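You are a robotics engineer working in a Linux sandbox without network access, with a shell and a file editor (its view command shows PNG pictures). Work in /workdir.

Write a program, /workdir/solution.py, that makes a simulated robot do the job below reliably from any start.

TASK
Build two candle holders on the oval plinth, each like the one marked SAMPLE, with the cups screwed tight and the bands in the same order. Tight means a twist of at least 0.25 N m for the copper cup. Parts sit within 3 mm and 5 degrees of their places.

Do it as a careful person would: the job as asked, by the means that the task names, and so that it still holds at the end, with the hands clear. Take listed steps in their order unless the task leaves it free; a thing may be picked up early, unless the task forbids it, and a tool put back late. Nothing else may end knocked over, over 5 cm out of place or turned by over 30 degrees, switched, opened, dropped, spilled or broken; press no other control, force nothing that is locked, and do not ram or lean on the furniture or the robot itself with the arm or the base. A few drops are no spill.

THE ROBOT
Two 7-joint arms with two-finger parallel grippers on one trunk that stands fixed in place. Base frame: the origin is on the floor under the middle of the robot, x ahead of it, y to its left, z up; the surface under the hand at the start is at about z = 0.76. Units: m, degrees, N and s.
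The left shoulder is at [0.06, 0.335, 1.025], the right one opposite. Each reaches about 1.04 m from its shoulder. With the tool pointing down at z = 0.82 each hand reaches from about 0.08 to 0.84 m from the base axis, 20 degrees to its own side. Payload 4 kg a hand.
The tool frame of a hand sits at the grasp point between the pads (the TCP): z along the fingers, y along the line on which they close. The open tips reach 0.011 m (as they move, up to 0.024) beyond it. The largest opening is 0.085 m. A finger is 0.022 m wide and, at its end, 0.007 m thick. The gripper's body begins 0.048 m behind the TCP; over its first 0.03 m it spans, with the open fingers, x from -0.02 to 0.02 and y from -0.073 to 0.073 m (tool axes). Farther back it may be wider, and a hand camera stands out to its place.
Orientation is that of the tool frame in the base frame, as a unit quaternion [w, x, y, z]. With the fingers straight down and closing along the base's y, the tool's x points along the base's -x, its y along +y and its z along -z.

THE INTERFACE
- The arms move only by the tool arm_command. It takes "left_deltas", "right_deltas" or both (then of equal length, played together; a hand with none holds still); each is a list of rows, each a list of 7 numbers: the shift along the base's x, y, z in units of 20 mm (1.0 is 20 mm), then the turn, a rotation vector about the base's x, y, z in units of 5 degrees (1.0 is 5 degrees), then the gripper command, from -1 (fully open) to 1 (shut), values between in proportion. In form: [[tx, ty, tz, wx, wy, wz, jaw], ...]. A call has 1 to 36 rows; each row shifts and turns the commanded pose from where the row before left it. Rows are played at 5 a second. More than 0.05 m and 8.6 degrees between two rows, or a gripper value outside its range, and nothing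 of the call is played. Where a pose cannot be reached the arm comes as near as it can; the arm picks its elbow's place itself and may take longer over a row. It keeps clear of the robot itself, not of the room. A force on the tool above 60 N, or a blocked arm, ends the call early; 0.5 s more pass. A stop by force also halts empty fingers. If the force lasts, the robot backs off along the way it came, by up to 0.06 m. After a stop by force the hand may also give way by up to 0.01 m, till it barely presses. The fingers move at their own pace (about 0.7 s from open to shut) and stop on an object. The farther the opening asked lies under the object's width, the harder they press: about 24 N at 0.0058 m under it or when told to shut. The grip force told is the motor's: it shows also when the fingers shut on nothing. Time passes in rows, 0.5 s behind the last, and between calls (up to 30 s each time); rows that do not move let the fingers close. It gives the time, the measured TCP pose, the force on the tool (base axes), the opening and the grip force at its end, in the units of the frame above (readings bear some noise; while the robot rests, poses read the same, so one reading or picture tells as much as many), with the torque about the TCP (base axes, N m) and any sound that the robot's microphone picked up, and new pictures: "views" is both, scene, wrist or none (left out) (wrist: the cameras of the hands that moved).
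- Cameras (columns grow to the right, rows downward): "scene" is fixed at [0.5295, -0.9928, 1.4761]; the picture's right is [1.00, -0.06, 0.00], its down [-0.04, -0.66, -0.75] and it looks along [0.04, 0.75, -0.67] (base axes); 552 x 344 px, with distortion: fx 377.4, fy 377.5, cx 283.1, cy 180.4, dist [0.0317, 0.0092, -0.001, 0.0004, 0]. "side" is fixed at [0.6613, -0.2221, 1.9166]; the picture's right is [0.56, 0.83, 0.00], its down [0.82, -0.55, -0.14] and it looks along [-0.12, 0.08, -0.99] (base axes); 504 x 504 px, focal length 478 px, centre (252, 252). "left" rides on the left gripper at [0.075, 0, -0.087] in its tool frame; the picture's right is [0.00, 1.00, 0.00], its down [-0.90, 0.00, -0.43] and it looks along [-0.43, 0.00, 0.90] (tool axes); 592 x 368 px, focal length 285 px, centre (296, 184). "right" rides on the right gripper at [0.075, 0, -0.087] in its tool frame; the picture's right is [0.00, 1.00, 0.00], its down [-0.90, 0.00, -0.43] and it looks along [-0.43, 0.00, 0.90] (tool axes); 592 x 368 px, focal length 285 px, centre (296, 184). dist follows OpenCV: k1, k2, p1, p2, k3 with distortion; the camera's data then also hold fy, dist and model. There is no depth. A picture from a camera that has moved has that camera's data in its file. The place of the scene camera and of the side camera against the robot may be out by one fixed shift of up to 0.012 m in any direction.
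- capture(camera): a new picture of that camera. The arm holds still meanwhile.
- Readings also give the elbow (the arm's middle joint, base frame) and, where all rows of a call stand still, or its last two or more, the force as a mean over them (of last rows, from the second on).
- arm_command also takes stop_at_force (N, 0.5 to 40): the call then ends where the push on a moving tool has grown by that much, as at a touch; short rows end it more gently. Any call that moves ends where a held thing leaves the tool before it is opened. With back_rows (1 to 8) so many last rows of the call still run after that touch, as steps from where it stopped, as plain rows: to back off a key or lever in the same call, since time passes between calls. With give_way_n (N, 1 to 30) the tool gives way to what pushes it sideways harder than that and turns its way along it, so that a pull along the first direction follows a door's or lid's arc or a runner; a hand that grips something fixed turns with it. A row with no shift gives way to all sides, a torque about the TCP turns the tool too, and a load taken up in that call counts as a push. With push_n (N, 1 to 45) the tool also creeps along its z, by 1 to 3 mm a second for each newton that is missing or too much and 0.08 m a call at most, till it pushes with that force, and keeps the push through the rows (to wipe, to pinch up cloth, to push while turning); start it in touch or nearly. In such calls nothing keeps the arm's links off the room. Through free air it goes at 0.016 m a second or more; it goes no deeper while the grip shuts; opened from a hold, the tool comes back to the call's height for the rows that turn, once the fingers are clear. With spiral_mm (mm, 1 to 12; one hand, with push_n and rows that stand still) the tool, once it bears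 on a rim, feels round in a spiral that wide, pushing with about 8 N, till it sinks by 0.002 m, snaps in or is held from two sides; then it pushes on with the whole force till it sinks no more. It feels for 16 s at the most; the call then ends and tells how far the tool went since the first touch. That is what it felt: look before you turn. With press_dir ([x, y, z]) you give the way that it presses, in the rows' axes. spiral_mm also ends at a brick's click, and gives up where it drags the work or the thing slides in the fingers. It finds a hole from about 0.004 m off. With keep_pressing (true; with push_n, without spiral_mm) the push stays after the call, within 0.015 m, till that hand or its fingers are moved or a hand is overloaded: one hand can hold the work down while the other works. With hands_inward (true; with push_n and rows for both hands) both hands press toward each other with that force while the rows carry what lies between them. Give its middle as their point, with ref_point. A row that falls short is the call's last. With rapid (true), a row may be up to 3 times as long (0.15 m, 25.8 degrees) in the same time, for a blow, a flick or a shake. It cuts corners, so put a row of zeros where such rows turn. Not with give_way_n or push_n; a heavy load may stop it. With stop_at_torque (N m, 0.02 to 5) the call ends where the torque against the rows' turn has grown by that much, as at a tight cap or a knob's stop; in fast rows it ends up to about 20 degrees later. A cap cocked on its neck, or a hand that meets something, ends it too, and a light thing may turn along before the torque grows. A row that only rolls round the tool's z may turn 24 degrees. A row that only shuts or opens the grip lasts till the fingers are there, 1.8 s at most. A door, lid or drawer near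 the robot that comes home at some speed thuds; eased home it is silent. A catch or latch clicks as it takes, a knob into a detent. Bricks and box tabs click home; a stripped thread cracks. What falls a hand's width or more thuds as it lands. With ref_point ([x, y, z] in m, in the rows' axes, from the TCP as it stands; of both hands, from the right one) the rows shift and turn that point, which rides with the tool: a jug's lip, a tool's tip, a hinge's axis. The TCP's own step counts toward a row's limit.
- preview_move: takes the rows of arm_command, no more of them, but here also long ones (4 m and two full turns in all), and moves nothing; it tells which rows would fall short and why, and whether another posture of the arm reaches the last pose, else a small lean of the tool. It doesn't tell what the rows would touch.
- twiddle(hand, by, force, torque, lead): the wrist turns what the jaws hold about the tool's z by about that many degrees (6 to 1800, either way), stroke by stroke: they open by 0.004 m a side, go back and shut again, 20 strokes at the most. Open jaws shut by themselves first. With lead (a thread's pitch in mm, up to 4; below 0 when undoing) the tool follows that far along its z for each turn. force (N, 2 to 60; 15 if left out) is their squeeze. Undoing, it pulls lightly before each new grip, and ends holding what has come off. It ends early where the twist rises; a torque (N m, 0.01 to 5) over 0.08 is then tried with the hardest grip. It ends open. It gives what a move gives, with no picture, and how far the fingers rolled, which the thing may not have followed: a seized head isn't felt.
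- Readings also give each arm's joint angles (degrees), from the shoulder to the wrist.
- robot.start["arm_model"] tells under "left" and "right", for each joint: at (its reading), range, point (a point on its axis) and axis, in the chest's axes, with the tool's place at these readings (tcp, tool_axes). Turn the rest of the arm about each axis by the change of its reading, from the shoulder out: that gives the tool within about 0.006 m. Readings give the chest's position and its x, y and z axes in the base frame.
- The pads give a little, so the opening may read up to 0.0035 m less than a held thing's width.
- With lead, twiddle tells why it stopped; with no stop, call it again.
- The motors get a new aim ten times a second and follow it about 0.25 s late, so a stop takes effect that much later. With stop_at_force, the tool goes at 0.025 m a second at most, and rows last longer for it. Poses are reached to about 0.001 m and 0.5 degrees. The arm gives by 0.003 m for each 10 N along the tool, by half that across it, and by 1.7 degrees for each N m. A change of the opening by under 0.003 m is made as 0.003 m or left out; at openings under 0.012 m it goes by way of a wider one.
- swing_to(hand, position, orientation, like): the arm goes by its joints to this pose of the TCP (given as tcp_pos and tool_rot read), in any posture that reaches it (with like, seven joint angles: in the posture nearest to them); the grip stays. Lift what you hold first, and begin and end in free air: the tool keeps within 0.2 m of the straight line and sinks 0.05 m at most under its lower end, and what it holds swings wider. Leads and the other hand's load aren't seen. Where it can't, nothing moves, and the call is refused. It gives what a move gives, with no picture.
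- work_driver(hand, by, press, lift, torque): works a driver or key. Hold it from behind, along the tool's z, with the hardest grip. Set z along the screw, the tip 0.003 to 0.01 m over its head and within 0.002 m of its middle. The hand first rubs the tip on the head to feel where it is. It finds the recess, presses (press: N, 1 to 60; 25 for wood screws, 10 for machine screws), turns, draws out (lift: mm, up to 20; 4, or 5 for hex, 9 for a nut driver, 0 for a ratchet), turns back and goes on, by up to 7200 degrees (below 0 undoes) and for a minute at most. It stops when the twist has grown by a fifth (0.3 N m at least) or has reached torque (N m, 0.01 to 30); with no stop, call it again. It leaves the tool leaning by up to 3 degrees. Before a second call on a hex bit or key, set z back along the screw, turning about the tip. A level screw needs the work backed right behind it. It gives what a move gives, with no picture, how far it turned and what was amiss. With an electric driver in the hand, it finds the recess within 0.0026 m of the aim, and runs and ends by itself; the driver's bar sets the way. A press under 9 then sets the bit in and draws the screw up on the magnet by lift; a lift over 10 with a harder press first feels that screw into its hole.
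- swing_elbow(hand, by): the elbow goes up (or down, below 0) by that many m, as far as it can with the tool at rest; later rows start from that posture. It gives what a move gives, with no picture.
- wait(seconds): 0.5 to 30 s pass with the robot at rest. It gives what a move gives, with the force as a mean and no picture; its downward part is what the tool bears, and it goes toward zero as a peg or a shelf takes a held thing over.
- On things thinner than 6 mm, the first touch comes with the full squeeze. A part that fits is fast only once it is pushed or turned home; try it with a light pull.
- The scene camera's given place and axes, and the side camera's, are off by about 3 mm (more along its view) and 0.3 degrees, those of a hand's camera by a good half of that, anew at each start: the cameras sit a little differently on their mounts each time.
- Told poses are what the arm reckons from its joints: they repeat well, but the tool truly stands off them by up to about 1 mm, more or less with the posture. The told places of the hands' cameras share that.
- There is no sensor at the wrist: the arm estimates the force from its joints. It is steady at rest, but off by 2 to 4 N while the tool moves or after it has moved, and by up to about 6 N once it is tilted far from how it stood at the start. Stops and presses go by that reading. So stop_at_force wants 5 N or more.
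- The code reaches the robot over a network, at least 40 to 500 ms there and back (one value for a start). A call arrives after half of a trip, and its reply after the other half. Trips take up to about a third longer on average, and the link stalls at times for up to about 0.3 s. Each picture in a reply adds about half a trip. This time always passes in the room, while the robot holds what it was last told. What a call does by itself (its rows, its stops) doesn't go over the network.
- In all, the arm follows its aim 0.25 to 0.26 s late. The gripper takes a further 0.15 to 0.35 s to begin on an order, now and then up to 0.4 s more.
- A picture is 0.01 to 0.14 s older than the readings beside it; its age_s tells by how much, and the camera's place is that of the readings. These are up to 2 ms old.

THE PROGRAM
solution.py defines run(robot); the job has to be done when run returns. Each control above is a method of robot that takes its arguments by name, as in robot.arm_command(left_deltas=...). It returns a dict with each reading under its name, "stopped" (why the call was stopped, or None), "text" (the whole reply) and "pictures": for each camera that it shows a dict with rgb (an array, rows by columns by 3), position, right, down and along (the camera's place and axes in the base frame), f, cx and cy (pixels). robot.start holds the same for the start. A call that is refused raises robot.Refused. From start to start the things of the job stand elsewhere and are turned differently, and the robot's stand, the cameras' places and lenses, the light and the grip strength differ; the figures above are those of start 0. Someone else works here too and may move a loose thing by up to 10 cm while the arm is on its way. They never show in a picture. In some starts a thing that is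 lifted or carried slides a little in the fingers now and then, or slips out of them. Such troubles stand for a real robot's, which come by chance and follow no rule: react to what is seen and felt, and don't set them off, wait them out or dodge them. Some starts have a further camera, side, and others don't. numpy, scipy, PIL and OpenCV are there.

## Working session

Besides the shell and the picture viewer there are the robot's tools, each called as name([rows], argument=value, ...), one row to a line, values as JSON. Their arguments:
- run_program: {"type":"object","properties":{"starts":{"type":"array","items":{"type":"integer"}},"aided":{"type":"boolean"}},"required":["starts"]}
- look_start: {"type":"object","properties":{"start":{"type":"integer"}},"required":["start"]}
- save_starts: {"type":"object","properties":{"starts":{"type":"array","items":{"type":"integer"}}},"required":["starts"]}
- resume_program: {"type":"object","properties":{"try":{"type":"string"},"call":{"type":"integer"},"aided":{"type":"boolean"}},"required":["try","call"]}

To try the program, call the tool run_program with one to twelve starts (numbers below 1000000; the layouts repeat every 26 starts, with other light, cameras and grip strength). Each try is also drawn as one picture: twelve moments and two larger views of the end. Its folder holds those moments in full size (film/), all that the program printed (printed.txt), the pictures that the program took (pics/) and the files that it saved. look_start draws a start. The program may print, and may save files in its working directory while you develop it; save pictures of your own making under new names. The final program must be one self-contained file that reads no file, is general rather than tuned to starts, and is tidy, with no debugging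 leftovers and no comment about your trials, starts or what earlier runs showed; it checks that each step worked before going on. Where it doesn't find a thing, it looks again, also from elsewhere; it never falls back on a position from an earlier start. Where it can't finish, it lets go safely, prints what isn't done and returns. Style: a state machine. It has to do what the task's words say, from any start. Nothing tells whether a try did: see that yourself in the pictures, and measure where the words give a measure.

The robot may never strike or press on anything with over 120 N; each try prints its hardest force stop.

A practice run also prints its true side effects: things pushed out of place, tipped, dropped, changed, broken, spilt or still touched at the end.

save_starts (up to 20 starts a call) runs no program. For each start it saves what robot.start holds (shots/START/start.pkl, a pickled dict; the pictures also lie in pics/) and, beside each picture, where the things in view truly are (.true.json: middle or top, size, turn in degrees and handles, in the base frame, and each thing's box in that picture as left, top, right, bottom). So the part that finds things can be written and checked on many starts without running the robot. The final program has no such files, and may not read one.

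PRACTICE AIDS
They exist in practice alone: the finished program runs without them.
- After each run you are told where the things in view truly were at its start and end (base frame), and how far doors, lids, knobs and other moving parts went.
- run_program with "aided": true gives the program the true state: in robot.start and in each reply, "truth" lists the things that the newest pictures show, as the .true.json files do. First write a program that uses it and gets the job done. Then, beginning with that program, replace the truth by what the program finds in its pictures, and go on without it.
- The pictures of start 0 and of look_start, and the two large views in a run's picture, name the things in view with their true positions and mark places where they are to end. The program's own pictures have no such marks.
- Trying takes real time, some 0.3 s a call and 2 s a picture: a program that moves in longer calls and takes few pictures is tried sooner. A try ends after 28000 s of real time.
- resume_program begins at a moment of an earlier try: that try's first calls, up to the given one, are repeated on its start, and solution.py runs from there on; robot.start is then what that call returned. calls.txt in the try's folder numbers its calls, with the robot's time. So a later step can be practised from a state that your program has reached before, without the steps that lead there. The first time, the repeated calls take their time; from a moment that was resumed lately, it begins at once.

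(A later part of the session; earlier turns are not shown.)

```bash
cd /workdir && cat src/d_calibrate.py src/e_scan.py src/f_hand.py
```

```text
# ---------------------------------------------------------------- the hand camera's true place

MOUNT = Pose([0.075, 0, -0.087], turn(Y, -25.5) @ turn(Z, 90))

# Edges of an open finger's pad in the tool frame (mm): from, to, the way to the brighter side.
PAD_EDGES = [((11, 43.9, -24), (11, 43.9, 4), Y), ((11, 49.05, -24), (11, 49.05, -6), -Y),
             ((-10.8, 42.5, -22), (-10.8, 42.5, 4), -X), ((-6, 42.5, 11), (6, 42.5, 11), Z),
             ((11, 43, 7.45), (11, 47, 7.45), Z)]


def find_mount(pictures):
    """The camera's pose in the tool frame, from where these pictures show the open fingers."""
    view = View(pictures[0], MOUNT)
    greys = [cv2.GaussianBlur(picture["rgb"].mean(axis=2, dtype=np.float32), (0, 0), 0.8) for picture in pictures]
    points, normals = [], []
    for first, last, bright in PAD_EDGES:
        for mirror in ([1, 1, 1], [1, -1, 1]):
            line = np.linspace(first, last, 12) * mirror / 1000
            uv = view.project(line)
            normal = unit(uv[-1] - uv[0])[::-1] * [1, -1]
            points += list(line)
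            normals += [normal * np.sign((view.project(line[0] + bright * mirror / 1000) - uv[0]) @ normal)] * 12
    shift = np.zeros(3)
    for reach, n, width in ((0.008, 21, 2), (0.001, 11, 1), (0.0002, 7, 1)):
        shifts = shift + lattice(reach, n, 3)
        uv, step = view.project(np.array(points) + shifts[:, None]), width * np.array(normals)
        rises = np.hstack([view.sample(grey, uv + step) - view.sample(grey, uv - step) for grey in greys])
        shift = shifts[np.argmax((np.sign(rises) * np.sqrt(np.abs(rises))).sum(axis=1))]
    return MOUNT.shifted(-shift)


# ---------------------------------------------------------------- finding the parts

class Chart:
    """A grid of square cells, on which pictures are laid out as seen at a given height above the table."""

    def __init__(self, low, high, cell):
        self.cell = cell
        self.xy = np.stack(np.meshgrid(*[np.arange(a, b, cell) for a, b in zip(low, high)], indexing="ij"), -1)

    def pixels(self, view, height):
        return view.project(np.dstack([self.xy, np.full(self.xy.shape[:2], TABLE + height)]))

    def colour(self, views, name, height):
        """The mean of a colour over the views, and the number of views that see each cell."""
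        total = seen = 0.0
        for view in views:
            uv = self.pixels(view, height)
            clear = view.sample(view.clear, uv).astype(np.float32)
            total, seen = total + clear * view.sample(view.maps[name], uv), seen + clear
        return total / np.maximum(seen, 1), seen

    def rings(self, views, height, radii):
        """How well edges lie on circles of these radii about each cell."""
        n = int(max(radii) / self.cell) + 3
        x, y = np.mgrid[-n:n + 1, -n:n + 1] * self.cell
        ring = sum(np.exp(-0.5 * ((np.hypot(x, y) - r) / (0.7 * self.cell)) ** 2) for r in radii)
        ring, bearing = ring / ring.sum(), 2 * np.arctan2(y, x)
        along, across, seen = np.zeros((3, *self.xy.shape[:2]), np.float32)
        for view in views:
            uv = self.pixels(view, height)
            blur = 0.4 * self.cell * view.f / max(view.pose.p[2] - TABLE - height, 0.05)
            tone = view.sample(cv2.GaussianBlur(view.tone, (0, 0), blur), uv)
            clear = cv2.erode(view.sample(view.clear, uv), np.ones((3, 3), np.uint8))
            dx, dy = (cv2.Sobel(tone, cv2.CV_32F, *d, scale=1 / 8) for d in ((0, 1), (1, 0)))
            xx, yy, xy = (dx * dx).sum(axis=2), (dy * dy).sum(axis=2), (dx * dy).sum(axis=2)
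            size = np.sqrt(xx + yy)
            weight = clear / ((size + 1e-4) * (size + 2 * EDGE))
            along, across, seen = along + weight * (xx - yy), across + weight * 2 * xy, seen + clear
        score = cv2.filter2D(along, -1, ring * np.cos(bearing)) + cv2.filter2D(across, -1, ring * np.sin(bearing))
        return score / (cv2.filter2D(seen, -1, ring) + 0.3)

    def peaks(self, score, least, spacing, most):
        """The cells of the highest local maxima, best first."""
        cells = np.argwhere((score > least) & (score == ndimage.maximum_filter(score, int(spacing / self.cell))))
        return [tuple(cell) for cell in cells[np.argsort(-score[tuple(cells.T)])][:most]]

    def spot(self, cell):
        return np.array([*self.xy[cell], TABLE])


def hue(views, name, points):
    """A colour's values at those of the points that each view shows."""
    values = np.concatenate([view.colour(name, points)[view.shows(points)] for view in views])
    return values if len(values) else np.zeros(1)


def lying(kind, middle, toward):
    """The pose of a part on its side, with its top toward this heading."""
    droop = 3.2 if kind == "cup" else 0
    pose = Pose(middle, turn(Z, toward) @ turn(Y, 90 + droop))
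    rest = 0.027 if kind == "cup" else SHAPES[kind].radius
    return pose.shifted(Z * (TABLE + rest - middle[2]) - pose.axis * SHAPES[kind].height / 2)


def band_colour(views, pose):
    """The colour of a band's top face, or None where that is no band's."""
    rim = pose.apply(circle(18, 26.7))
    if hue(views, "pink", rim).mean() > 0.5:
        return "pink"
    if hue(views, "copper", rim).mean() > 0.3:
        return None
    contrast = np.median(hue(views, "light", rim)) - np.median(hue(views, "light", pose.apply(circle(0, 40))))
    return "black" if contrast < -0.2 else "silver" if contrast > -0.05 else None


# For each kind of part: its colour, points in it that show this colour, and the least share that must.
LOOKS = {
    "foot": ("copper", np.vstack([circle(9, 24), circle(14, 18)]), 0.3),
    "bead": ("brass", np.vstack([circle(22, 6), circle(12, 5)]), 0.06),
    "candle": ("pink", np.vstack([circle(38, 12), circle(20, 8)]), 0.6),
    "cup": ("copper", np.vstack([circle(z, 18, 12) for z in (12, 35, 58, 80, 102)]), 0.4),
}


def halo(views, thing):
    """How much of the thing's close surroundings in the pictures doesn't look like the table."""
    values = []
    for view in views:
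        corners = cv2.convexHull(view.project(thing.pose.apply(thing.shape.cloud)).astype(np.float32))[:, 0]
        uv = corners + 6 * unit(corners - corners.mean(axis=0))
        values += list(view.sample(view.maps["strange"], uv)[view.sample(view.clear, uv) > 0])
    return float(np.mean(values)) if values else 1.0


def coloured(thing, views):
    """Whether the thing has the colours of its kind; a band is told its colour."""
    if thing.kind == "band":
        thing.colour = band_colour(views, thing.pose)
        return thing.colour is not None
    if thing.kind == "bead":
        face, hole = (hue(views, "light", thing.pose.apply(circle(22, radius))).mean() for radius in (6, 2))
        if face - hole < 0.1:
            return False
    if thing.kind in LOOKS:
        name, points, least = LOOKS[thing.kind]
        return hue(views, name, thing.pose.apply(points)).mean() > least
    return True


def verify(kind, views, poses, reach):
    """The thing of this kind on the table near one of these poses, where the views bear it out; else None."""
    shape = SHAPES[kind]
    shares = [view.shows(poses[0].apply(shape.cloud)).mean() for view in views]
    if max(shares) < 0.6:
        return None
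    views = [view for view, share in zip(views, shares) if share > 0.3]
    pose = search(shape, views, poses, lattice(reach, 2 * int(reach / 0.001) + 1, 2))
    lies = angle(pose.axis, Z) > 45
    pose, support = fit(shape, views, pose, (0.5, 3, 3, 5, 0, 0) if lies else (3, 3, 0.5, 0, 0, 3))
    thing = Thing(kind, pose)
    thing.merit = support - 0.6 * max(halo(views, thing) - 0.25, 0)
    return thing if thing.merit > 0.42 and coloured(thing, views) else None


def guess_upright(chart, views):
    rims = (("band", 0.018, (0.0282, 0.0252), 16), ("foot", 0.003, (0.0285,), 20), ("bead", 0.022, (0.0075, 0.0045), 12),
            ("candle", 0.038, (0.017,), 8), ("cup", 0.113, (0.024, 0.019), 4))
    for kind, height, radii, most in rims:
        score = chart.rings(views, height, radii)
        if kind in LOOKS:
            tint, _ = chart.colour(views, LOOKS[kind][0], height)
            score = score * (cv2.blur(tint, (int(1.4 * radii[0] / chart.cell),) * 2) > LOOKS[kind][2] / 3)
        for cell in chart.peaks(score, 0.12, 0.03, most):
            yield kind, [Pose(chart.spot(cell))], 0.005


def guess_lying(chart, views, kind, height, width):
    tint, _ = chart.colour(views, LOOKS[kind][0], height)
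    length = SHAPES[kind].height
    n = int((length / 2 + 0.02) / chart.cell)
    x, y = np.mgrid[-n:n + 1, -n:n + 1] * chart.cell
    headings, scores = np.arange(0, 180, 10), []
    for toward in headings:
        c, s, _ = level(toward)
        beyond = np.maximum(np.abs(x * c + y * s) - length / 2, np.abs(y * c - x * s) - width / 2)
        inside, around = beyond < 0, (beyond > 0.004) & (beyond < 0.012)
        scores.append(cv2.filter2D(tint, -1, inside / inside.sum() - around / around.sum()))
    for cell in chart.peaks(np.max(scores, axis=0), 0.3, length / 2, 5):
        toward = headings[np.argmax([score[cell] for score in scores])]
        yield kind, [lying(kind, chart.spot(cell), toward + d + flip) for d in (-8, -4, 0, 4, 8) for flip in (0, 180)], 0.007


def find_parts(views, low, high):
    """The loose parts that the views show on the table between these corners."""
    fine, coarse = Chart(low, high, 0.0015), Chart(low, high, 0.003)
    guesses = [*guess_upright(fine, views), *guess_lying(coarse, views, "cup", 0.027, 0.05),
               *guess_lying(coarse, views, "candle", 0.017, 0.034)]
    found = [verify(kind, views, poses, reach) for kind, poses, reach in guesses]
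    things = []
    for thing in sorted(filter(None, found), key=lambda thing: -thing.merit):
        if all(apart(thing.middle, other.middle) > 0.8 * (thing.shape.radius + other.shape.radius) for other in things):
            things.append(thing)
    return things


def find_plinth(views, low, high):
    """The plinth, by the half circles at its ends; None where the views show none."""
    chart = Chart(low, high, 0.002)
    ends = [chart.spot(cell) for cell in chart.peaks(chart.rings(views, 0.016, (0.043,)), 0.08, 0.02, 20)]
    found = [verify("plinth", views, [Pose((a + b) / 2, turn(Z, heading(b - a)))], 0.003)
             for i, a in enumerate(ends) for b in ends[:i] if abs(apart(a, b) - 0.112) < 0.008]
    return max(filter(None, found), key=lambda thing: thing.merit, default=None)


def find_clutter(views, known, low, high):
    """Prisms round whatever else looks unlike the table."""
    chart = Chart(low, high, 0.004)
    views = [view.without([thing.pose.apply(thing.shape.cloud) for thing in known]) for view in views]
    strange = np.maximum(*(chart.colour(views, name, 0.005)[0] for name in ("strange", "dark"))) > 0.7
    strange = ndimage.binary_opening(strange, np.ones((5, 5)))
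    return [[*xy, *xy, 0.008, TABLE + 0.03] for xy in chart.xy[::3, ::3][strange[::3, ::3]]]


def find_sample(views, low, high):
    """The finished holder, by a candle high over a copper collar; its origin is the cup's underside."""
    chart, shape, guesses = Chart(low, high, 0.004), SHAPES["sample"], []
    for height in np.arange(0.045, 0.125, 0.005):
        candle, seen = chart.colour(views, "pink", height + 0.122)
        collar, _ = chart.colour(views, "copper", height + 0.012)
        score = cv2.blur(candle * (seen > 1), (7, 7)) * cv2.blur(collar, (7, 7))
        guesses += [(score[cell], Pose(chart.spot(cell) + height * Z)) for cell in chart.peaks(score, 0.2, 0.05, 2)]
    found = []
    for _, pose in sorted(guesses, key=lambda guess: -guess[0])[:8]:
        pose = search(shape, views, [pose], lattice(0.008, 9, 3))
        pose, support = fit(shape, views, pose, (3, 3, 3, 0, 0, 0))
        if all(read_bands(views, pose)):
            found.append(Thing("sample", pose, merit=support))
    return max(found, key=lambda thing: thing.merit, default=None)


def read_bands(views, pose):
    """The colours of the bands on the cup at this pose, lowest first; None where there is none to be seen."""
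    colours = []
    for middle in (43, 61, 79, 97):
        points = pose.apply(np.vstack([circle(middle + up, 28.5, 48) for up in (-4, 0, 4)]))
        values = []
        for view in views:
            facing = unit((points - pose.p) * [1, 1, 0]) @ unit((view.pose.p - pose.p) * [1, 1, 0]) > 0.65
            seen = points[facing & view.shows(points)]
            values += zip(*(view.colour(name, seen) for name in ("pink", "copper", "light")))
        pink, copper, light = np.median(values, axis=0) if len(values) > 9 else (0, 1, 0)
        colours.append("pink" if pink > 0.5 else None if copper > 0.5 else "black" if light < -0.85 else "silver")
    return colours


# ---------------------------------------------------------------- the hands

OPEN = 0.085


class Trouble(Exception):
    """A step didn't work."""


def tip_reach(gap):
    """How far the finger tips stand beyond the TCP at this opening."""
    return float(np.sqrt(0.0572 ** 2 - (gap / 2 - 0.005) ** 2) - 0.0332)


def slab(xs, corners, spacing):
    """Points along a closed line of (y, z) corners, at each of these x; mm in, m out."""
    corners = np.array(corners, float)
    line = np.vstack([np.linspace(a, b, int(np.linalg.norm(b - a) / spacing) + 1, endpoint=False)
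                      for a, b in zip(corners, np.roll(corners, -1, axis=0))])
    return np.vstack([np.column_stack([np.full(len(line), x), line]) for x in xs]) / 1000


def finger_links(gap):
    """The links of both fingers in the tool frame, each as a cloud of points."""
    g, t = gap * 500, tip_reach(gap) * 1000
    links = [(11, [(g, t), (g + 7, t), (g + 7, t - 37.5), (g, t - 37.5)]),
             (7, [(g + 7, t - 11), (g + 13, t - 12), (g + 14, t - 38)]),
             (13, [(g + 2, t - 38), (g + 14, t - 39), (g + 33, t - 50), (g + 33, t - 70), (g + 2, t - 48)]),
             (19.5, [(g, t - 44), (g + 12, t - 50), (20, -80), (6, -76)])]
    return [slab((-width, 0, width), corners, 9) * [1, side, 1] for width, corners in links for side in (1, -1)]


BODY = np.vstack([slab((55, 70, 85, 100), [(-24, -70), (24, -70), (24, -115), (-24, -115)], 20),
                  slab((-58, -45), [(-30, -85), (30, -85), (30, -115), (-30, -115)], 20),
                  slab((60, 80), [(-47, -135), (47, -135), (47, -160), (-47, -160)], 20),
                  circle(-68, 20, 8), *[circle(z, 48, 14) for z in range(-70, -360, -25)]])


def hand_cloud(gap):
    return np.vstack([*finger_links(gap), BODY])


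class Hand:
    """One arm. A tool pose is made of a place, a direction and a roll; roll 0 has the camera facing outward."""

    def __init__(self, robot, name, readings):
        self.robot, self.name, self.readings = robot, name, readings
        self.side = 1 if name == "left" else -1
        self.shoulder = np.array([0.06, 0.335 * self.side, 1.025])
        self.opening = OPEN
        self.mount = self.white = None

    def read(self, what):
        return self.readings[f"{self.name}_{what}"]

    @property
    def pose(self):
        return Pose(self.read("tcp_pos"), Rotation.from_quat(np.roll(self.read("tool_rot"), -1)).as_matrix())

    @property
    def gap(self):
        return self.read("finger_gap")

    def outward(self, p):
        return heading(p - self.shoulder)

    def frame(self, p, along, roll):
        return Pose(p, swing(-Z, along) @ turn(Z, self.outward(p) - self.side * roll) @ np.diag([1.0, -1, -1]))

    def roll(self, pose):
        yaw = heading(swing(pose.axis, -Z) @ pose.R[:, 0])
        return (self.side * (self.outward(pose.p) - yaw) + 145) % 360 - 145

    def strain(self, pose):
        """How near its limits the arm is at this pose: 0 at ease, up to 1, and endless beyond them."""
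        upper, lower = 0.4208, 0.3143
        wrist = pose.p - 0.3095 * pose.axis - self.shoulder
        span = np.linalg.norm(wrist)
        if not 0.3 < span < 0.718 or wrist[0] < 0.18:
            return np.inf
        bend = np.arccos((span ** 2 + lower ** 2 - upper ** 2) / (2 * span * lower))
        forearm = np.cos(bend) * wrist / span - np.sin(bend) * unit(Z - wrist * wrist[2] / span ** 2)
        flex = angle(forearm, pose.axis)
        return max(ramp(span, 0.68, 0.718), ramp(flex, 95, 112), ramp(flex, 35, 10)) if flex < 112 else np.inf

    def between(self, start, end, step=0.04, degrees=7.5):
        """Poses from start (left out) to end, rolling the way that the wrist's range allows."""
        rolls = self.roll(start), self.roll(end)
        spin = rolls[1] - rolls[0] + self.side * (self.outward(start.p) - self.outward(end.p))
        n = int(np.ceil(max(np.linalg.norm(end.p - start.p) / step,
                            np.hypot(spin, angle(start.axis, end.axis)) / degrees, 1)))
        return [self.frame(start.p + t * (end.p - start.p), unit(start.axis + t * (end.axis - start.axis)),
                           rolls[0] + t * (rolls[1] - rolls[0])) for t in np.arange(1, n + 1) / n]

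    def rows(self, poses, split=True):
        rows, last = [], self.pose
        for pose in poses:
            shift = pose.p - last.p
            spin = Rotation.from_matrix(pose.R @ last.R.T).as_rotvec(degrees=True)
            n = int(max(np.linalg.norm(shift) / 0.049, np.linalg.norm(spin) / 8.5)) + 1 if split else 1
            rows += [[*map(float, shift / 0.02 / n), *map(float, spin / 5 / n), self.jaw]] * n
            last = pose
        return rows

    @property
    def jaw(self):
        return float(1 - 2 * self.opening / OPEN)

    def can_follow(self, stations):
        """Whether the robot says that the arm gets through these poses."""
        poses = [pose for a, b in zip([self.pose, *stations], stations) for pose in self.between(a, b, 0.5, 60)]
        try:
            reply = self.robot.preview_move(**{f"{self.name}_deltas": self.rows(poses, split=False)[:36]})
        except self.robot.Refused:
            return True
        return "fall short" not in reply["text"]

    def play(self, poses, rest=0, look=False, **options):
        """Run through the poses, then stand still for some rows. Returns whether nothing stopped the arm."""
        rows = self.rows(poses) + [[0.0] * 6 + [self.jaw]] * (rest + look)
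        while rows:
            chunk, rows = rows[:36], rows[36:]
            views = "wrist" if look and not rows else "none"
            self.readings.update(self.robot.arm_command(**{f"{self.name}_deltas": chunk}, views=views, **options))
            if self.readings["stopped"]:
                return False
        return True

    def go(self, poses, look=False):
        """Run through poses in free air."""
        if not self.play(poses, look=look):
            raise Trouble(f"the {self.name} arm was stopped: {self.readings['stopped']}")
        if np.linalg.norm(self.pose.p - poses[-1].p) > 0.006 or angle(self.pose.R[:, 0], poses[-1].R[:, 0]) > 4:
            raise Trouble(f"the {self.name} arm fell short")

    def settle(self, pose):
        """Go to a pose close by, and take out what error is left."""
        self.go(self.between(self.pose, pose, 0.012))
        if np.linalg.norm(self.pose.p - pose.p) > 0.0002 or angle(self.pose.axis, pose.axis) > 0.15:
            self.go([pose])

    def feel(self, pose, step):
        """Go straight to the pose, but stop at a touch. Returns how much of the way is left."""
        left = np.inf
        while not self.play(self.between(self.pose, pose, step), stop_at_force=7):
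            before, left = left, np.linalg.norm(self.pose.p - pose.p)
            if before - left < 0.002 or left < 0.002 or "force" not in self.readings["stopped"]:
                break
        return float(np.linalg.norm(self.pose.p - pose.p))

    def set_opening(self, opening):
        self.opening = opening
        self.play([], rest=1)

    def shot(self):
        return self.readings["pictures"][self.name], self.pose, self.gap

    def view(self, shot=None):
        picture, tool, gap = shot or self.shot()
        return View(picture, tool * self.mount, self.white).without([tool.apply(link) for link in finger_links(gap)])

    def calibrate(self, pictures):
        self.mount = find_mount(pictures)
        self.white = np.median([picture["rgb"][:220:3, ::3] for picture in pictures], axis=(0, 1, 2))
```

```bash
cd /workdir && cat src/g_room.py src/h_plan.py
```

```text
# ---------------------------------------------------------------- keeping clear

def offsets(points, prisms):
    """How far each point is beside and above each prism."""
    start, way = prisms[:, :2], prisms[:, 2:4] - prisms[:, :2]
    flat = points[:, None, :2] - start
    along = np.clip((flat * way).sum(axis=2) / np.maximum((way * way).sum(axis=1), 1e-9), 0, 1)
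    return np.linalg.norm(flat - along[..., None] * way, axis=2) - prisms[:, 4], points[:, 2:] - prisms[:, 5]


class Room:
    """Upright prisms on the table that a hand and its load keep clear of."""

    def __init__(self, things, extra=()):
        self.prisms = np.array([*(row for thing in things for row in thing.prisms()), *extra]).reshape(-1, 6)

    def near(self, points, margin):
        """Offsets between those points and prisms that may come within the margin of each other."""
        points = points[points[:, 2] < self.prisms[:, 5].max(initial=0) + margin]
        if not len(points):
            return np.zeros((2, 0))
        low, high = points[:, :2].min(axis=0) - margin, points[:, :2].max(axis=0) + margin
        ends, radius = self.prisms[:, :4].reshape(-1, 2, 2), self.prisms[:, 4:5]
        close = np.all((ends.max(axis=1) + radius > low) & (ends.min(axis=1) - radius < high), axis=1)
        return offsets(points, self.prisms[close])

    def clearance(self, points, most=0.02):
        beside, above = self.near(points, most)
        return float(np.hypot(np.maximum(beside, 0), np.maximum(above, 0)).min(initial=most))

    def lift(self, points, margin):
        """How far the points must rise to clear everything by the margin."""
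        beside, above = self.near(points, margin)
        return float(max((margin - above[beside < margin]).max(initial=0), TABLE + margin - points[:, 2].min()))

    def route(self, hand, start, goal, cloud, margin=0.014):
        """Poses that lead low over everything to the goal, or to as far above it as is clear."""
        poses = [start, *hand.between(start, goal, 0.018)]
        base = min(start.p[2], goal.p[2])
        poses = [pose.shifted(Z * (base - pose.p[2])) for pose in poses]
        lifts = np.array([self.lift(pose.apply(cloud), margin) for pose in poses])
        last = max(lifts[-1], goal.p[2] - base)
        lifts = ndimage.maximum_filter1d(lifts, 3)
        lifts[0], lifts[-1] = max(lifts[0], start.p[2] - base), max(lifts[-1], last)
        index = np.arange(len(poses))
        lifts = (lifts - 0.02 * np.abs(index[:, None] - index)).max(axis=1)
        across = [pose.shifted(Z * lift) for pose, lift in zip(poses, lifts)]
        return [*hand.between(start, across[0], 0.015), *across, *hand.between(across[-1], poses[-1].shifted(Z * last), 0.015)]


# ---------------------------------------------------------------- the holders and the choice of grips

# For each kind of part: its width where it is gripped, and the height of the finger tips over its underside.
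GRIPS = {"foot": (0.057, 0.002), "bead": (0.0345, 0.004), "cup": (0.048, 0.078),
         "band": (0.058, 0.003), "candle": (0.034, 0.024)}
# Where a part that lies on its side is gripped, along its axis.
PINCHES = {"cup": 0.068, "candle": 0.026}
# Heights over the table: of each part's underside in a holder, and of the top that it has to go over or into.
SEATS = {"foot": 0.016, "bead": 0.036, "cup": 0.058, "band": 0.092, "candle": 0.151}
ENTRIES = {"foot": 0.067, "bead": 0.067, "cup": 0.067, "band": 0.171, "candle": 0.171}
BAND_HEIGHT = 0.018
SPARE = 0.014
TILTS = {0: 0.0, 15: 0.4, 25: 1.0, 35: 3.0}
ROLLS = np.arange(-120, 166, 15)


class Step:
    """One part to go on one of the two rods (-1 or 1)."""

    def __init__(self, rod, kind, colour=None, place=0):
        self.rod, self.kind, self.colour = rod, kind, colour
        self.seat = SEATS[kind] + place * BAND_HEIGHT
        self.name = f"{colour} band" if colour else kind

    def pose(self, plinth):
        return Pose([*plinth.pose.apply(X * 0.055 * self.rod)[:2], TABLE + self.seat])

    def thing(self, plinth):
        return Thing(self.kind, self.pose(plinth), self.colour)


class Move:
    """How a hand takes a thing from start to end (poses of the thing); grip is the tool's pose in the thing's frame."""

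    def __init__(self, hand, thing, grip, start, end, cost, sweep=None):
        self.hand, self.thing, self.grip, self.start, self.end = hand, thing, grip, start, end
        self.cost, self.sweep = cost, sweep
        self.width = GRIPS[thing.kind][0]

    def stations(self, kind):
        """The tool poses that try the arm hardest."""
        start, end = self.start * self.grip, self.end * self.grip
        rise = max(TABLE + ENTRIES[kind] + 0.03 - self.end.p[2], 0.05) if self.end.p[2] > TABLE + 0.01 else 0.05
        swept = [end.turned(turn(Z, yaw), self.end.p) for yaw in self.sweep or ()]
        return [start.shifted(0.06 * Z), start, end.shifted(rise * Z), end, *swept]

    def load(self):
        """The hand and what it holds, in the tool's frame."""
        return np.vstack([hand_cloud(self.width), self.grip.inverse().apply(self.thing.shape.cloud)])


def grip_pose(kind, tilt, pinch=None):
    """The tool in a part's frame, leaning by tilt so that its camera rises."""
    width, low = GRIPS[kind]
    R = turn(Y, -tilt) @ np.diag([1.0, -1, -1])
    pinch = pinch or low + 0.011 * (abs(R[0, 2]) + abs(R[2, 2]))
    return Pose(Z * pinch - R[:, 2] * (tip_reach(width) - 0.011), R)


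def viewpoint(seated, kind):
    """Where a held part waits, above and beside its place, for the camera to see both."""
    return seated.shifted(Z * (TABLE + ENTRIES[kind] + 0.016 - seated.p[2]) - 0.045 * seated.R[:, 0])


class Planner:
    """Weighs the ways to take up and set down a thing by reach and by the room left round the hand."""

    def __init__(self, hands, thing, others, clutter):
        self.hands, self.thing, self.others = hands, thing, others
        self.room, self.clutter = Room(others), Room([], clutter)
        self.cloud = hand_cloud(GRIPS[thing.kind][0] + SPARE)

    def cost(self, hand, tool, rise, room=None):
        strain = max(hand.strain(tool), hand.strain(tool.shifted(Z * rise)))
        if strain == np.inf or not ROLLS[0] - 5 < hand.roll(tool) < ROLLS[-1] + 10:
            return np.inf
        points = tool.apply(self.cloud)
        gap = min((room or self.room).clearance(points), tool.apply(BODY)[:, 2].min() - TABLE)
        if gap < 0.002:
            return np.inf
        crowding = 4 * ramp(gap, 0.016, 0.002) ** 2 + 2 * ramp(self.clutter.clearance(points), 0.012, 0) ** 2
        return 0.7 * strain + crowding + 0.3 * (hand.roll(tool) / 150) ** 2

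    @staticmethod
    def turns(hand, p):
        """Upright poses at p, in clockwise order, over the wrist's range."""
        return [Pose(p, turn(Z, yaw)) for yaw in sorted(hand.outward(p) - hand.side * ROLLS, reverse=True)]

    def pick(self, hand, grip):
        """The best pose to give the thing's frame for this grip, and its cost."""
        if self.thing.upright:
            starts = self.turns(hand, self.thing.pose.p)
        else:
            starts = [self.thing.pose * Pose(R=turn(Z, 0 if grip.axis[0] > 0 else 180))]
        costs = [self.cost(hand, start * grip, 0.07) for start in starts]
        return starts[np.argmin(costs)], min(costs)

    def builds(self, step, seat):
        """Moves that bring the upright thing to its seat on a holder."""
        room = Room([thing for thing in self.others if apart(thing.pose.p, seat) > 0.01])
        rise = ENTRIES[step.kind] - step.seat + (0.06 if step.kind == "candle" else 0.03)
        for hand in self.hands:
            ends = self.turns(hand, seat)
            for tilt, dislike in TILTS.items():
                grip = grip_pose(step.kind, tilt)
                start, cost = self.pick(hand, grip)
                if cost == np.inf:
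                    continue
                costs = np.array([self.cost(hand, end * grip, rise, room) for end in ends])
                runs, count = ndimage.label(costs < 3)
                for run in range(1, count + 1):
                    fit_for = np.flatnonzero(runs == run)
                    if step.kind != "cup":
                        best = fit_for[np.argmin(costs[fit_for])]
                        yield Move(hand, self.thing, grip, start, ends[best], cost + costs[best] + dislike)
                        continue
                    for trim in (0, 1, 2):
                        arc = fit_for[trim:len(fit_for) - trim]
                        if len(arc) > 4:
                            best = arc[np.argmin(costs[arc[:-3]])]
                            total = cost + costs[arc].mean() + dislike + 8 / len(arc)
                            sweep = 15.0 * (best - arc[0]), 15.0 * (best - arc[-1])
                            yield Move(hand, self.thing, grip, start, ends[best], total, sweep)

    def stagings(self, spots):
        """Moves that stand the thing upright on one of these spots, each given with a cost."""
        kind = self.thing.kind
        if self.thing.upright:
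            grips = [(grip_pose(kind, tilt), dislike) for tilt, dislike in TILTS.items()]
        else:
            grips = [(grip_pose(kind, sign * tilt, PINCHES[kind]), abs(tilt - 50) / 40)
                     for tilt in (40, 50, 60, 70, 80) for sign in (1, -1)]
        for hand in self.hands:
            for grip, dislike in grips:
                start, cost = self.pick(hand, grip)
                for spot, toll in spots if cost < np.inf else ():
                    ends = self.turns(hand, spot)
                    ends += [end * Pose(R=turn(Z, 180)) for end in ends[:5]]
                    costs = [self.cost(hand, end * grip, 0.07) for end in ends]
                    if min(costs) < np.inf:
                        yield Move(hand, self.thing, grip, start, ends[np.argmin(costs)], cost + min(costs) + dislike + toll)
```

```bash
cd /workdir && cat src/i_job.py; cat tools/dev.py tools/devlog.py tools/fits.py tools/build.py
```

```text
# ---------------------------------------------------------------- the job

AREA = (0.33, -0.75), (0.92, 0.7)
# Rounds of places to look down from: height of the camera, and its x, y for each hand.
ROUNDS = [
    (1.15, {"left": [(0.59, 0.2), (0.59, 0.42)], "right": [(0.59, 0.0), (0.59, -0.22), (0.59, -0.45)]}),
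    (1.12, {"left": [(0.5, 0.08), (0.68, 0.1), (0.68, 0.33), (0.5, 0.35)],
            "right": [(0.5, -0.12), (0.68, -0.1), (0.68, -0.33), (0.66, -0.55), (0.5, -0.55), (0.5, -0.33)]}),
]
TIGHT = 0.36
MOST_TROUBLES = 14


class Job:
    """The state machine: each state is a method that does its work, checks it, and returns the next state."""

    def __init__(self, robot):
        readings = dict(robot.start)
        self.hands = [Hand(robot, name, readings) for name in ("left", "right")]
        self.plinth = self.sample = self.step = self.move = self.ground = None
        self.parts, self.clutter, self.todo, self.built = [], [], [], []
        self.holding, self.tight = False, set()
        self.misses = self.troubles = 0

    def run(self):
        state = self.survey
        while state:
            try:
                state = state()
            except (Trouble, self.hands[0].robot.Refused) as trouble:
                print(f"{state.__name__}: {trouble}")
                self.troubles += 1
                state = None if state == self.stop else self.recover if self.troubles < MOST_TROUBLES else self.stop
        self.report()

    def report(self):
        if not self.sample:
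            print("Not done: the plinth and the sample were not both found.")
        for step in self.todo:
            print(f"Not done: {step.name} on holder {1 if step.rod < 0 else 2}.")
        if self.sample and not self.todo:
            print("Both holders are built.")

    # ---- what is known of the room

    def stacked(self):
        return [step.thing(self.plinth) for step in self.built]

    def everything(self, but=None):
        return [thing for thing in (*self.parts, *self.stacked(), self.plinth, self.sample) if thing and thing is not but]

    def loose(self, things):
        """Those of the things that are no part of the holders or the sample."""
        fixed = Room([thing for thing in (self.plinth, self.sample) if thing])
        return [thing for thing in things if fixed.clearance(np.array([[*thing.middle[:2], TABLE]])) > 0.01]

    # ---- ways of moving

    def travel(self, hand, goal, look=False, margin=0.014):
        cloud = self.move.load() if self.holding and hand is self.move.hand else hand_cloud(hand.opening)
        hand.go(Room(self.everything(), self.clutter).route(hand, hand.pose, goal, cloud, margin), look)

    def aim(self, hand, eye, outward=0):
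        """Put the hand's camera at eye, looking down or so many degrees ahead, and take a picture."""
        R = turn(Y, -25.5 - outward) @ np.diag([1.0, -1, -1])
        self.travel(hand, Pose(np.array(eye) - R @ MOUNT.p, R), look=True)
        return hand.shot()

    def park(self, hand):
        rest = hand.frame(np.array([0.45, 0.5 * hand.side, 1.06]), -Z, 0)
        if np.linalg.norm(hand.pose.p - rest.p) > 0.02:
            self.travel(hand, rest)

    def take_turn(self, hand):
        for other in self.hands:
            if other is not hand:
                self.park(other)

    def let_go(self):
        self.move.hand.set_opening(self.move.width + SPARE)
        self.holding = False

    def check_hold(self):
        if abs(self.move.hand.gap - self.move.width) > 0.005:
            self.holding = False
            raise Trouble(f"the {self.move.thing.name} is not in the fingers")

    # ---- states: looking round

    def survey(self):
        height, stations = ROUNDS[self.misses % len(ROUNDS)]
        down, ahead = [], []
        for hand in self.hands:
            if hand.mount:
                self.take_turn(hand)
            hand.set_opening(OPEN)
            shots, raised = [], []
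            for x, y in stations[hand.name]:
                shots.append(self.aim(hand, (x, y, height)))
                if not self.sample and -0.3 < y < 0.3:
                    raised.append(self.aim(hand, (x, y, height), 30))
            if not hand.mount:
                hand.calibrate([picture for picture, _, _ in shots])
                self.park(hand)
            down += [hand.view(shot) for shot in shots]
            ahead += [hand.view(shot) for shot in raised]
        self.plinth = self.find_plinth_again(down)
        self.sample = self.sample or find_sample(ahead, (0.55, -0.6), (1.1, 0.6))
        down = [view.behind(self.stacked()) for view in down]
        self.parts = self.loose(find_parts(down, *AREA))
        self.clutter = find_clutter(down, self.everything(), *AREA)
        if not self.plinth or not self.sample:
            return self.look_again("the plinth or the sample")
        return self.choose if self.ground is not None else self.study_sample

    def find_plinth_again(self, views):
        """The plinth, with its rods named as before."""
        plinth = find_plinth(views, *AREA) or self.plinth
        if self.plinth and plinth.pose.R[:, 0] @ self.plinth.pose.R[:, 0] < 0:
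            plinth.pose = plinth.pose * Pose(R=turn(Z, 180))
        return plinth

    def look_again(self, what):
        self.misses += 1
        if self.misses > 3:
            print(f"Can't find {what}.")
            return self.stop
        return self.survey

    def study_sample(self):
        hand = min(self.hands, key=lambda hand: apart(hand.shoulder, self.sample.pose.p))
        self.take_turn(hand)
        eye = self.sample.pose.p + (-0.2 - 0.03 * self.misses, 0.04 * self.misses, 0.22)
        order = read_bands([hand.view(self.aim(hand, eye, 45))], self.sample.pose)
        print("The sample's bands, from below:", order)
        if not all(order):
            self.sample = None
            return self.look_again("the sample's bands")
        rods = sorted((-1, 1), key=lambda rod: -self.plinth.pose.apply(X * rod)[0])
        self.todo = [Step(rod, kind) for kind in ("foot", "bead") for rod in rods]
        for rod in rods:
            self.todo += [Step(rod, "cup"), *(Step(rod, "band", colour, k) for k, colour in enumerate(order))]
        self.todo += [Step(rod, "candle") for rod in rods]
        self.ground = cv2.convexHull(np.float32([thing.middle[:2] for thing in (*self.parts, self.plinth)]))
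        return self.choose

    # ---- states: choosing what to do

    def choose(self):
        if not self.todo:
            return self.inspect
        self.step = self.todo[0]
        seat = self.step.pose(self.plinth).p
        wanted = sum(step.name == self.step.name for step in self.todo)
        parts = sorted((part for part in self.parts if part.name == self.step.name), key=lambda part: -part.merit)[:wanted]
        if not parts:
            return self.look_again(f"a {self.step.name}")
        side = 1 if seat[1] > self.plinth.pose.p[1] else -1
        moves = []
        for rank, part in enumerate(sorted(parts, key=lambda part: (not part.upright, -side * part.middle[1]))):
            planner = Planner(self.hands, part, self.everything(but=part), self.clutter)
            options = list(planner.builds(self.step, seat)) if part.upright else []
            if min((move.cost for move in options), default=np.inf) > 4:
                options += planner.stagings(self.free_spots(part, seat))
            moves += [(move.cost + 1.5 * rank, move) for move in options]
            if min(moves, key=lambda entry: entry[0], default=(np.inf,))[0] < 1.5 * (rank + 1) + 4 * (not part.upright):
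                break
        for _, self.move in sorted(moves, key=lambda entry: entry[0])[:12]:
            if self.move.hand.can_follow(self.move.stations(self.step.kind)):
                return self.pick
        raise Trouble(f"no way to take a {self.step.name}")

    def free_spots(self, part, seat):
        """A few bare places to stand a part on, on its way to the seat, each with a cost."""
        room = Room(self.everything(but=part), self.clutter)
        spots = []
        for spot in lattice(0.45, 61, 2) + (*seat[:2], TABLE):
            if cv2.pointPolygonTest(self.ground, (float(spot[0]), float(spot[1])), False) > 0:
                spare = room.clearance(spot[None], 0.08) - part.shape.radius
                if spare > 0.012:
                    far = 4 * max(apart(spot, seat) - 0.2, 0) + 6 * max(spot[0] - 0.6, 0)
                    spots.append((spot, 2 * part.upright + far + ramp(spare, 0.04, 0.012)))
        best = []
        for spot, cost in sorted(spots, key=lambda entry: entry[1]):
            fresh = not part.upright or apart(spot, part.pose.p) > 0.08
            if fresh and len(best) < 6 and all(apart(spot, other) > 0.07 for other, _ in best):
                best.append((spot, cost))
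        return best

    # ---- states: moving a part

    def pick(self):
        move, hand, thing = self.move, self.move.hand, self.move.thing
        self.take_turn(hand)
        hand.opening = move.width + SPARE
        self.travel(hand, (move.start * move.grip).shifted(0.05 * Z), look=True, margin=0.02)
        view = hand.view()
        self.parts.remove(thing)
        seen = verify(thing.kind, [view], [move.start], 0.01)
        around = self.loose(find_parts([view.behind(self.stacked())], thing.middle[:2] - 0.13, thing.middle[:2] + 0.13))
        known = [*self.parts, seen] if seen else self.parts
        new = [part for part in around if part.merit > 0.55 and all(apart(part.middle, old.middle) > 0.02 for old in known)]
        self.parts += new
        if not seen or seen.name != thing.name:
            print(f"The {thing.name} is not where it was.")
            self.parts += [seen] if seen else []
            return self.choose if any(part.name == thing.name for part in new) else self.look_again(f"the {thing.name}")
        move.start = Pose(seen.pose.p, seen.pose.R if not thing.upright else move.start.R)
        tool = move.start * move.grip
        self.parts.append(seen)
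        if Room(new).clearance(tool.apply(hand_cloud(hand.opening))) < 0.003:
            return self.choose
        hand.settle(tool.shifted(Z * (hand.pose.p[2] - tool.p[2])))
        if hand.feel(tool, 0.005) > 0.003:
            raise Trouble(f"the fingers met something beside the {thing.name}")
        hand.set_opening(0)
        self.check_hold()
        self.parts.remove(seen)
        self.holding = True
        move.grip = move.start.inverse() * hand.pose
        return self.line_up if move.end.p[2] > TABLE + 0.01 else self.set_down

    def see_hold(self, view):
        """Find how the part now sits in the fingers."""
        move, hand = self.move, self.move.hand
        self.check_hold()
        shape, pose = move.thing.shape, hand.pose * move.grip.inverse()
        pinch = hand.pose.apply(Z * (tip_reach(move.width) - 0.011))
        slid = search(shape, [view], [pose.turned(turn(pose.R[:, 1], tilt), pinch) for tilt in range(-24, 25, 3)],
                      lattice(0.012, 25, 2)[:, [0, 2, 1]] @ pose.R.T)
        stayed, support = fit(shape, [view], pose, (0.5, 0.3, 0.4, 0.2, 0.3, 0))
        slid, rival = fit(shape, [view], slid, (2, 0.3, 2, 0.5, 3, 0))
        pose = slid if rival > support + 0.06 else stayed
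        if max(support, rival) < 0.35:
            raise Trouble(f"the {move.thing.name} can't be made out in the fingers")
        move.grip = pose.inverse() * hand.pose
        return Thing(move.thing.kind, pose)

    def set_down(self):
        move, hand = self.move, self.move.hand
        self.travel(hand, (move.end * move.grip).shifted(0.015 * Z), look=True)
        self.see_hold(hand.view())
        tool = move.end * move.grip
        hand.settle(tool.shifted(Z * (hand.pose.p[2] - tool.p[2])))
        left = hand.feel(tool.shifted(-0.003 * Z), 0.002)
        self.check_hold()
        if left > 0.009:
            raise Trouble(f"something is in the way of the {move.thing.name}")
        self.let_go()
        self.parts.append(Thing(move.thing.kind, Pose(move.end.p), move.thing.colour, 1.0))
        return self.choose

    def see_seat(self, view, held):
        """Find the plinth or the cup's mouth in the view, and return the place of the step's seat."""
        seat = self.step.pose(self.plinth).p
        if self.step.kind in ("band", "candle"):
            shape, pose = SHAPES["cup"], Pose([*seat[:2], TABLE + SEATS["cup"]])
            top = max((step.seat + BAND_HEIGHT for step in self.built if step.rod == self.step.rod and step.colour), default=0)
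            views = [view.behind([held], TABLE + max(top + 0.002, 0.1))]
            pose, support = fit(shape, views, search(shape, views, [pose], lattice(0.012, 25, 2)), (2, 2, 0.5, 0, 0, 0))
            seat = np.array([*pose.p[:2], seat[2]])
        else:
            shape, views = SHAPES["plinth"], [view.behind([held, *self.stacked()])]
            poses = [self.plinth.pose * Pose(R=turn(Z, yaw)) for yaw in np.arange(-6, 6.1, 1.5)]
            pose, support = fit(shape, views, search(shape, views, poses, lattice(0.01, 21, 2)), (2, 2, 0.5, 0, 0, 1))
            if support > 0.45:
                self.plinth.pose = pose
            seat = self.step.pose(self.plinth).p
        if support < 0.45:
            raise Trouble("the holder is not where it was")
        return seat

    def line_up(self):
        move, hand = self.move, self.move.hand
        self.travel(hand, viewpoint(move.end, self.step.kind) * move.grip, look=True)
        view = hand.view()
        move.end = Pose(self.see_seat(view, self.see_hold(view)), move.end.R)
        return self.put_on

    def put_on(self):
        move, hand, step = self.move, self.move.hand, self.step
        seated = move.end * move.grip
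        entry = seated.shifted(Z * (ENTRIES[step.kind] - step.seat))
        depth = 0.0055 if step.kind == "cup" else 0.008
        hand.go([entry.shifted(Z * (hand.pose.p[2] - entry.p[2]))])
        for miss in [np.zeros(3), *circle(0, 1.2, 6)]:
            hand.settle(entry.shifted(miss + 0.003 * Z))
            left = hand.feel(entry.shifted(miss - depth * Z), 0.001)
            self.check_hold()
            if left < 0.002:
                break
            hand.go([hand.pose.shifted(0.005 * Z)])
        else:
            raise Trouble(f"the {step.name} doesn't go on")
        if step.kind == "cup":
            return self.screw
        stack = Room([self.plinth, *self.stacked()])
        while stack.clearance(seated.apply(hand_cloud(move.width))) < 0.001 and seated.p[2] < hand.pose.p[2]:
            seated = seated.shifted(0.001 * Z)
        hand.feel(seated.shifted(miss / 2 + 0.0005 * Z), 0.003)
        self.let_go()
        return self.check

    def twist(self, axis, degrees, push, **options):
        """Turn the held cup clockwise while pressing it down, and let go. Returns the turn made and the last twist."""
        hand = self.move.hand
        start = hand.pose
        n = int(np.ceil(degrees / (8 if options else 2)))
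        free = hand.play([start.turned(turn(Z, -degrees * k / n), axis) for k in range(1, n + 1)],
                         push_n=push, press_dir=[0, 0, -1], **options)
        self.check_hold()
        torque = hand.read("torque")[2]
        self.let_go()
        made = (heading(start.R[:, 1]) - heading(hand.pose.R[:, 1]) + 20) % 360 - 20
        return made, torque - hand.read("torque")[2], free

    def screw(self):
        move, hand = self.move, self.move.hand
        home = hand.pose
        axis = (home * move.grip.inverse()).p
        first, last = move.sweep
        at, turned, stiff = 0.0, 0.0, False
        while turned < 2400:
            if stiff:
                made, torque, _ = self.twist(axis, 12, 16)
                stiff = torque > 0.12
            else:
                made, torque, free = self.twist(axis, at - last, 12, stop_at_torque=0.3)
                stiff = not free or torque > 0.12
            at, turned = at - made, turned + made
            if torque > TIGHT:
                self.tight.add(self.step.rod)
                return self.check
            goal = first if not stiff or at - last < 15 else at
            sunk = home.shifted(-Z * min(turned / 360, 4) * 0.001)
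            hand.go([sunk.turned(turn(Z, a), axis) for a in np.linspace(at, goal, int(abs(goal - at) / 8) + 2)[1:]])
            at = goal
            hand.set_opening(0)
            self.holding = True
        raise Trouble("the cup doesn't get tight")

    def check(self):
        hand, step = self.move.hand, self.step
        self.built.append(self.todo.pop(0))
        self.travel(hand, hand.pose.shifted(0.03 * Z), look=True)
        self.misses = 0
        return self.choose

    def inspect(self):
        return self.stop

    # ---- states: trouble and the end

    def recover(self):
        raise NotImplementedError

    def stop(self):
        for hand in self.hands:
            self.park(hand)
        return None


def run(robot):
    Job(robot).run()
import pickle,glob,json,sys,os
G={}
for f in sorted(glob.glob('/workdir/src/[a-z]_*.py')):
    exec(compile(open(f).read(),f,'exec'),globals())
np.set_printoptions(precision=4,suppress=True,linewidth=200)
def told(P): return Pose(P['position'],np.array([P['right'],P['down'],P['along']]).T)
def loadpic(path):
    P=json.load(open(path[:-4]+'.json')); P['rgb']=cv2.imread(path)[:,:,::-1].copy(); return P
def overlay(view,items,sc=4,box=None,pad=12,size=None):
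    pts=[]
    for sh,pose in items:
        l,n=sh.outline(view,pose); pts.append(view.project(l))
    pts=np.vstack(pts)
    if box is None:
        if len(pts)==0: pts=np.array([[296,184.]])
        c=(pts.min(0)+pts.max(0))/2; r=(pts.max(0)-pts.min(0)).max()/2+pad; box=[c[0]-r,c[1]-r,c[0]+r,c[1]+r]
    if size: sc=size/(box[2]-box[0])
    M=np.array([[sc,0,-box[0]*sc],[0,sc,-box[1]*sc]])
    im=cv2.warpAffine(view.rgb.astype(np.uint8),M,(int(round((box[2]-box[0])*sc)),int(round((box[3]-box[1])*sc))),flags=cv2.INTER_CUBIC)[:,:,::-1].copy()
    for p in pts: cv2.circle(im,tuple(np.round((p-box[:2])*sc*16).astype(int)),16,(0,255,0),-1,cv2.LINE_AA,4)
    return im
def tile(ims,cols,out='/workdir/view/a.png'):
    H=max(i.shape[0] for i in ims);W=max(i.shape[1] for i in ims)
    ims=[cv2.copyMakeBorder(i,0,H-i.shape[0],0,W-i.shape[1],0) for i in ims]
    while len(ims)%cols: ims.append(ims[0]*0)
    cv2.imwrite(out,np.vstack([np.hstack(ims[i:i+cols]) for i in range(0,len(ims),cols)]))
def label(im,t): cv2.putText(im,t,(3,14),0,0.45,(0,0,0),3); cv2.putText(im,t,(3,14),0,0.45,(0,255,255),1); return im
def slabs(gap):
    g=gap*500; t=tip_reach(gap)*1000
    S=[(11,[(g,t),(g+7,t),(g+7,t-37.5),(g,t-37.5)]),(7,[(g+7,t-11),(g+13,t-12),(g+14,t-38),(g+7,t-38)]),(13,[(g+2,t-38),(g+14,t-39),(g+33,t-50),(g+33,t-70),(g+2,t-48)]),(19.5,[(g+2,t-44),(g+12,t-50),(20,-80),(6,-76)])]
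    return [np.array([[sx*w,sy*y,z] for y,z in pts for sx in (1,-1)])/1000 for w,pts in S for sy in (1,-1)]
def survey(s,run='012',tags=('survey',)):
    L=pickle.load(open(f'/workdir/runs/{run}_start{s}/log.pkl','rb'))
    P={n:[e['pic'] for e in L if e['hand']==n and e['tag']=='survey'] for n in ('left','right')}
    M={n:find_mount(P[n]) for n in P}
    W={n:np.median(np.vstack([p['rgb'][:220:3,::3].reshape(-1,3) for p in P[n]]),0) for n in P}
    V=[View(e['pic'],Pose(*e['pose'])*M[e['hand']],W[e['hand']]).without([Pose(*e['pose']).apply(c) for c in slabs(e['gap'])]) for e in L if e['tag'] in tags]
    T={}
    for e in L:
        for t in e['truth'] or []: T[(t['name'],tuple(np.round(t['centre'],2)))]=t
    return V,list(T.values())
def runviews(run):
    L=pickle.load(open(f'/workdir/runs/{run}/log.pkl','rb')); V={}
    files={int(os.path.basename(f)[:3]) if os.path.basename(f)[3]=='_' else int(os.path.basename(f)[:4]):f for f in glob.glob(f'/workdir/runs/{run}/pics/*.png') if 'left' in f or 'right' in f}
    def get(call):
        if call not in V:
            e=[e for e in L if e['what']=='view' and e['call']==call][0]
            P=dict(rgb=cv2.imread(files[call])[:,:,::-1].copy(),f=e['f'],cx=e['cx'],cy=e['cy']); T=Pose(*e['tool'])
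            V[call]=View(P,Pose(*e['cam']),e['white']).without([T.apply(c) for c in finger_links(e['gap'])]); V[call].tool=T; V[call].entry=e
        return V[call]
    return L,get
def fitviews(e,get): return [get(c).behind([Thing(k,Pose(p,R)) for k,p,R in e['blockers']],e['floor']) for c in e['calls']]


# ================= DEV ONLY =================
import pickle as _pk, time as _time
np.set_printoptions(precision=4,suppress=True,linewidth=200)
_LOG=[]; _CTX={'state':'','call':0,'job':None}
def _p(*a):
    with open('trace.txt','a') as f: print(*a,file=f)
class _Robot:
    def __init__(s,r): s._r=r; s.start=r.start; s.Refused=r.Refused
    def __getattr__(s,n):
        f=getattr(s._r,n)
        def g(**k):
            _CTX['call']+=1; rep=f(**k)
            h='left' if 'left_deltas' in k else 'right'
            if n=='arm_command':
                rows=k[h+'_deltas']; o={a:b for a,b in k.items() if 'deltas' not in a and b!='none'}
                _p('   #%d t=%.0f %s n=%d'%(_CTX['call'],rep['time'],h[0],len(rows)),o or '','p',rep[h+'_tcp_pos'],'F',rep[h+'_force'],'T',rep[h+'_torque'],'gap',rep[h+'_finger_gap'],'q',[round(q) for q in rep[h+'_joint angles']],(rep['stopped'] or '')[:90],[ (a,str(b)[:150]) for a,b in rep.items() if 'sound' in a or 'reach' in a or 'heard' in a] or '')
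                for P in rep.get('pictures',{}).values(): P['call']=_CTX['call']
                if rep.get('truth') and rep.get('pictures'): _LOG.append(dict(what='truth',call=_CTX['call'],truth=rep['truth']))
            else: _p('   #%d'%_CTX['call'],n,rep['text'][:200])
            return rep
        return g
_vi=View.__init__
def _vinit(s,picture,pose,white=(1,1,1)):
    _vi(s,picture,pose,white); s.call=picture.get('call'); s.white=white
View.__init__=_vinit
_hv=Hand.view
def _hview(s,shot=None):
    v=_hv(s,shot); pic,tool,gap=shot or s.shot()
    _LOG.append(dict(what='view',call=v.call,hand=s.name,state=_CTX['state'],cam=(v.pose.p,v.pose.R),tool=(tool.p,tool.R),gap=gap,white=s.white,f=pic['f'],cx=pic['cx'],cy=pic['cy'])); return v
Hand.view=_hview
_fit=fit
def fit(shape,views,pose,slack,*a,**k):
    r=_fit(shape,views,pose,slack,*a,**k)
    import sys
    fr=sys._getframe(1); who=fr.f_code.co_name; 
    if who=='verify': who=fr.f_back.f_code.co_name
    if who not in ('<listcomp>','find_parts','find_plinth','find_sample'):
        kind=[n for n,v in SHAPES.items() if v is shape][0]
        _LOG.append(dict(what='fit',who=who,kind=kind,calls=[v.call for v in views],start=(pose.p,pose.R),pose=(r[0].p,r[0].R),support=r[1],slack=slack,floor=views[0].floor,blockers=[(t.kind,t.pose.p,t.pose.R) for t in views[0].blockers]))
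        _p('   fit',who,kind,'p',r[0].p,'moved',np.round((r[0].p-pose.p)*1000,1),'tilt %.1f'%angle(r[0].axis,Z),'sup %.2f'%r[1])
    return r
def _wrap(name):
    f=getattr(Job,name)
    def g(self):
        _CTX['state']=name; t0=_time.process_time()
        _p('==',name,(self.step.name,self.step.rod) if self.step else '')
        try: r=f(self)
        except Exception as e: _p('!!',name,repr(e)); raise
        finally: _pk.dump(_LOG,open('log.pkl','wb'))
        if name=='survey': _p('  parts',[(t.name,np.round(t.middle[:2],3).tolist(),round(t.merit,2),'' if t.upright else 'L') for t in self.parts],'plinth',self.plinth and (self.plinth.pose.p,round(heading(self.plinth.pose.R[:,0]),1),round(self.plinth.merit,2)),'sample',self.sample and (self.sample.pose.p,round(self.sample.merit,2)))
        if name=='choose' and r==self.pick:
            m=self.move; _p('  move',m.hand.name,m.thing.name,m.start.p,'->',m.end.p,'tilt %.0f'%(angle(m.grip.axis,-Z)*np.sign(m.grip.axis[0]+1e-6)),'rolls %.0f %.0f'%(m.hand.roll(m.start*m.grip),m.hand.roll(m.end*m.grip)),'cost %.2f'%m.cost,m.sweep,'cpu %.1f'%(_time.process_time()-t0))
        if STOP_AFTER and len(self.built)>=STOP_AFTER and name=='check': return self.stop
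        return r
    g.__name__=name; setattr(Job,name,g)
for _n in STATES: 
    if hasattr(Job,_n): _wrap(_n)
def run(robot):
    Job(_Robot(robot)).run()
# fits.py run [who,who] [kind,kind] [size] [call range]
exec(open('/workdir/tools/dev.py').read())
ims=[]; A=sys.argv+['']*5; size=int(A[4] or 290)
for run in A[1].split(','):
    L,get=runviews(run)
    for e in L:
        if e['what']=='fit' and (not A[2] or e['who'] in A[2].split(',')) and (not A[3] or e['kind'] in A[3].split(',')):
            if A[5] and not int(A[5].split('-')[0])<=e['calls'][0]<=int(A[5].split('-')[1]): continue
            if e['who']=='see_hold' and e['slack'][0]<1 and not A[5]: continue
            v=fitviews(e,get)[0]
            ims.append(label(overlay(v,[(SHAPES[e['kind']],Pose(*e['pose']))],size=size,pad=14),f"{run[-2:]} #{e['calls'][0]} {e['who']} {e['support']:.2f}"))
tile(ims[:36],1740//size); print(len(ims))
import sys,glob
s=''.join(open(f).read() for f in sorted(glob.glob('/workdir/src/[a-z]_*.py')))
if len(sys.argv)>1:
    stop=int(sys.argv[2]) if len(sys.argv)>2 else 0
    s+='\nSTOP_AFTER=%d\nSTATES="survey study_sample choose pick set_down line_up put_on screw check inspect recover put_back reseat stop".split()\n'%stop+open('/workdir/tools/devlog.py').read()
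open('/workdir/solution.py','w').write(s); compile(s,'solution.py','exec'); print(len(s.splitlines()),'lines')
```

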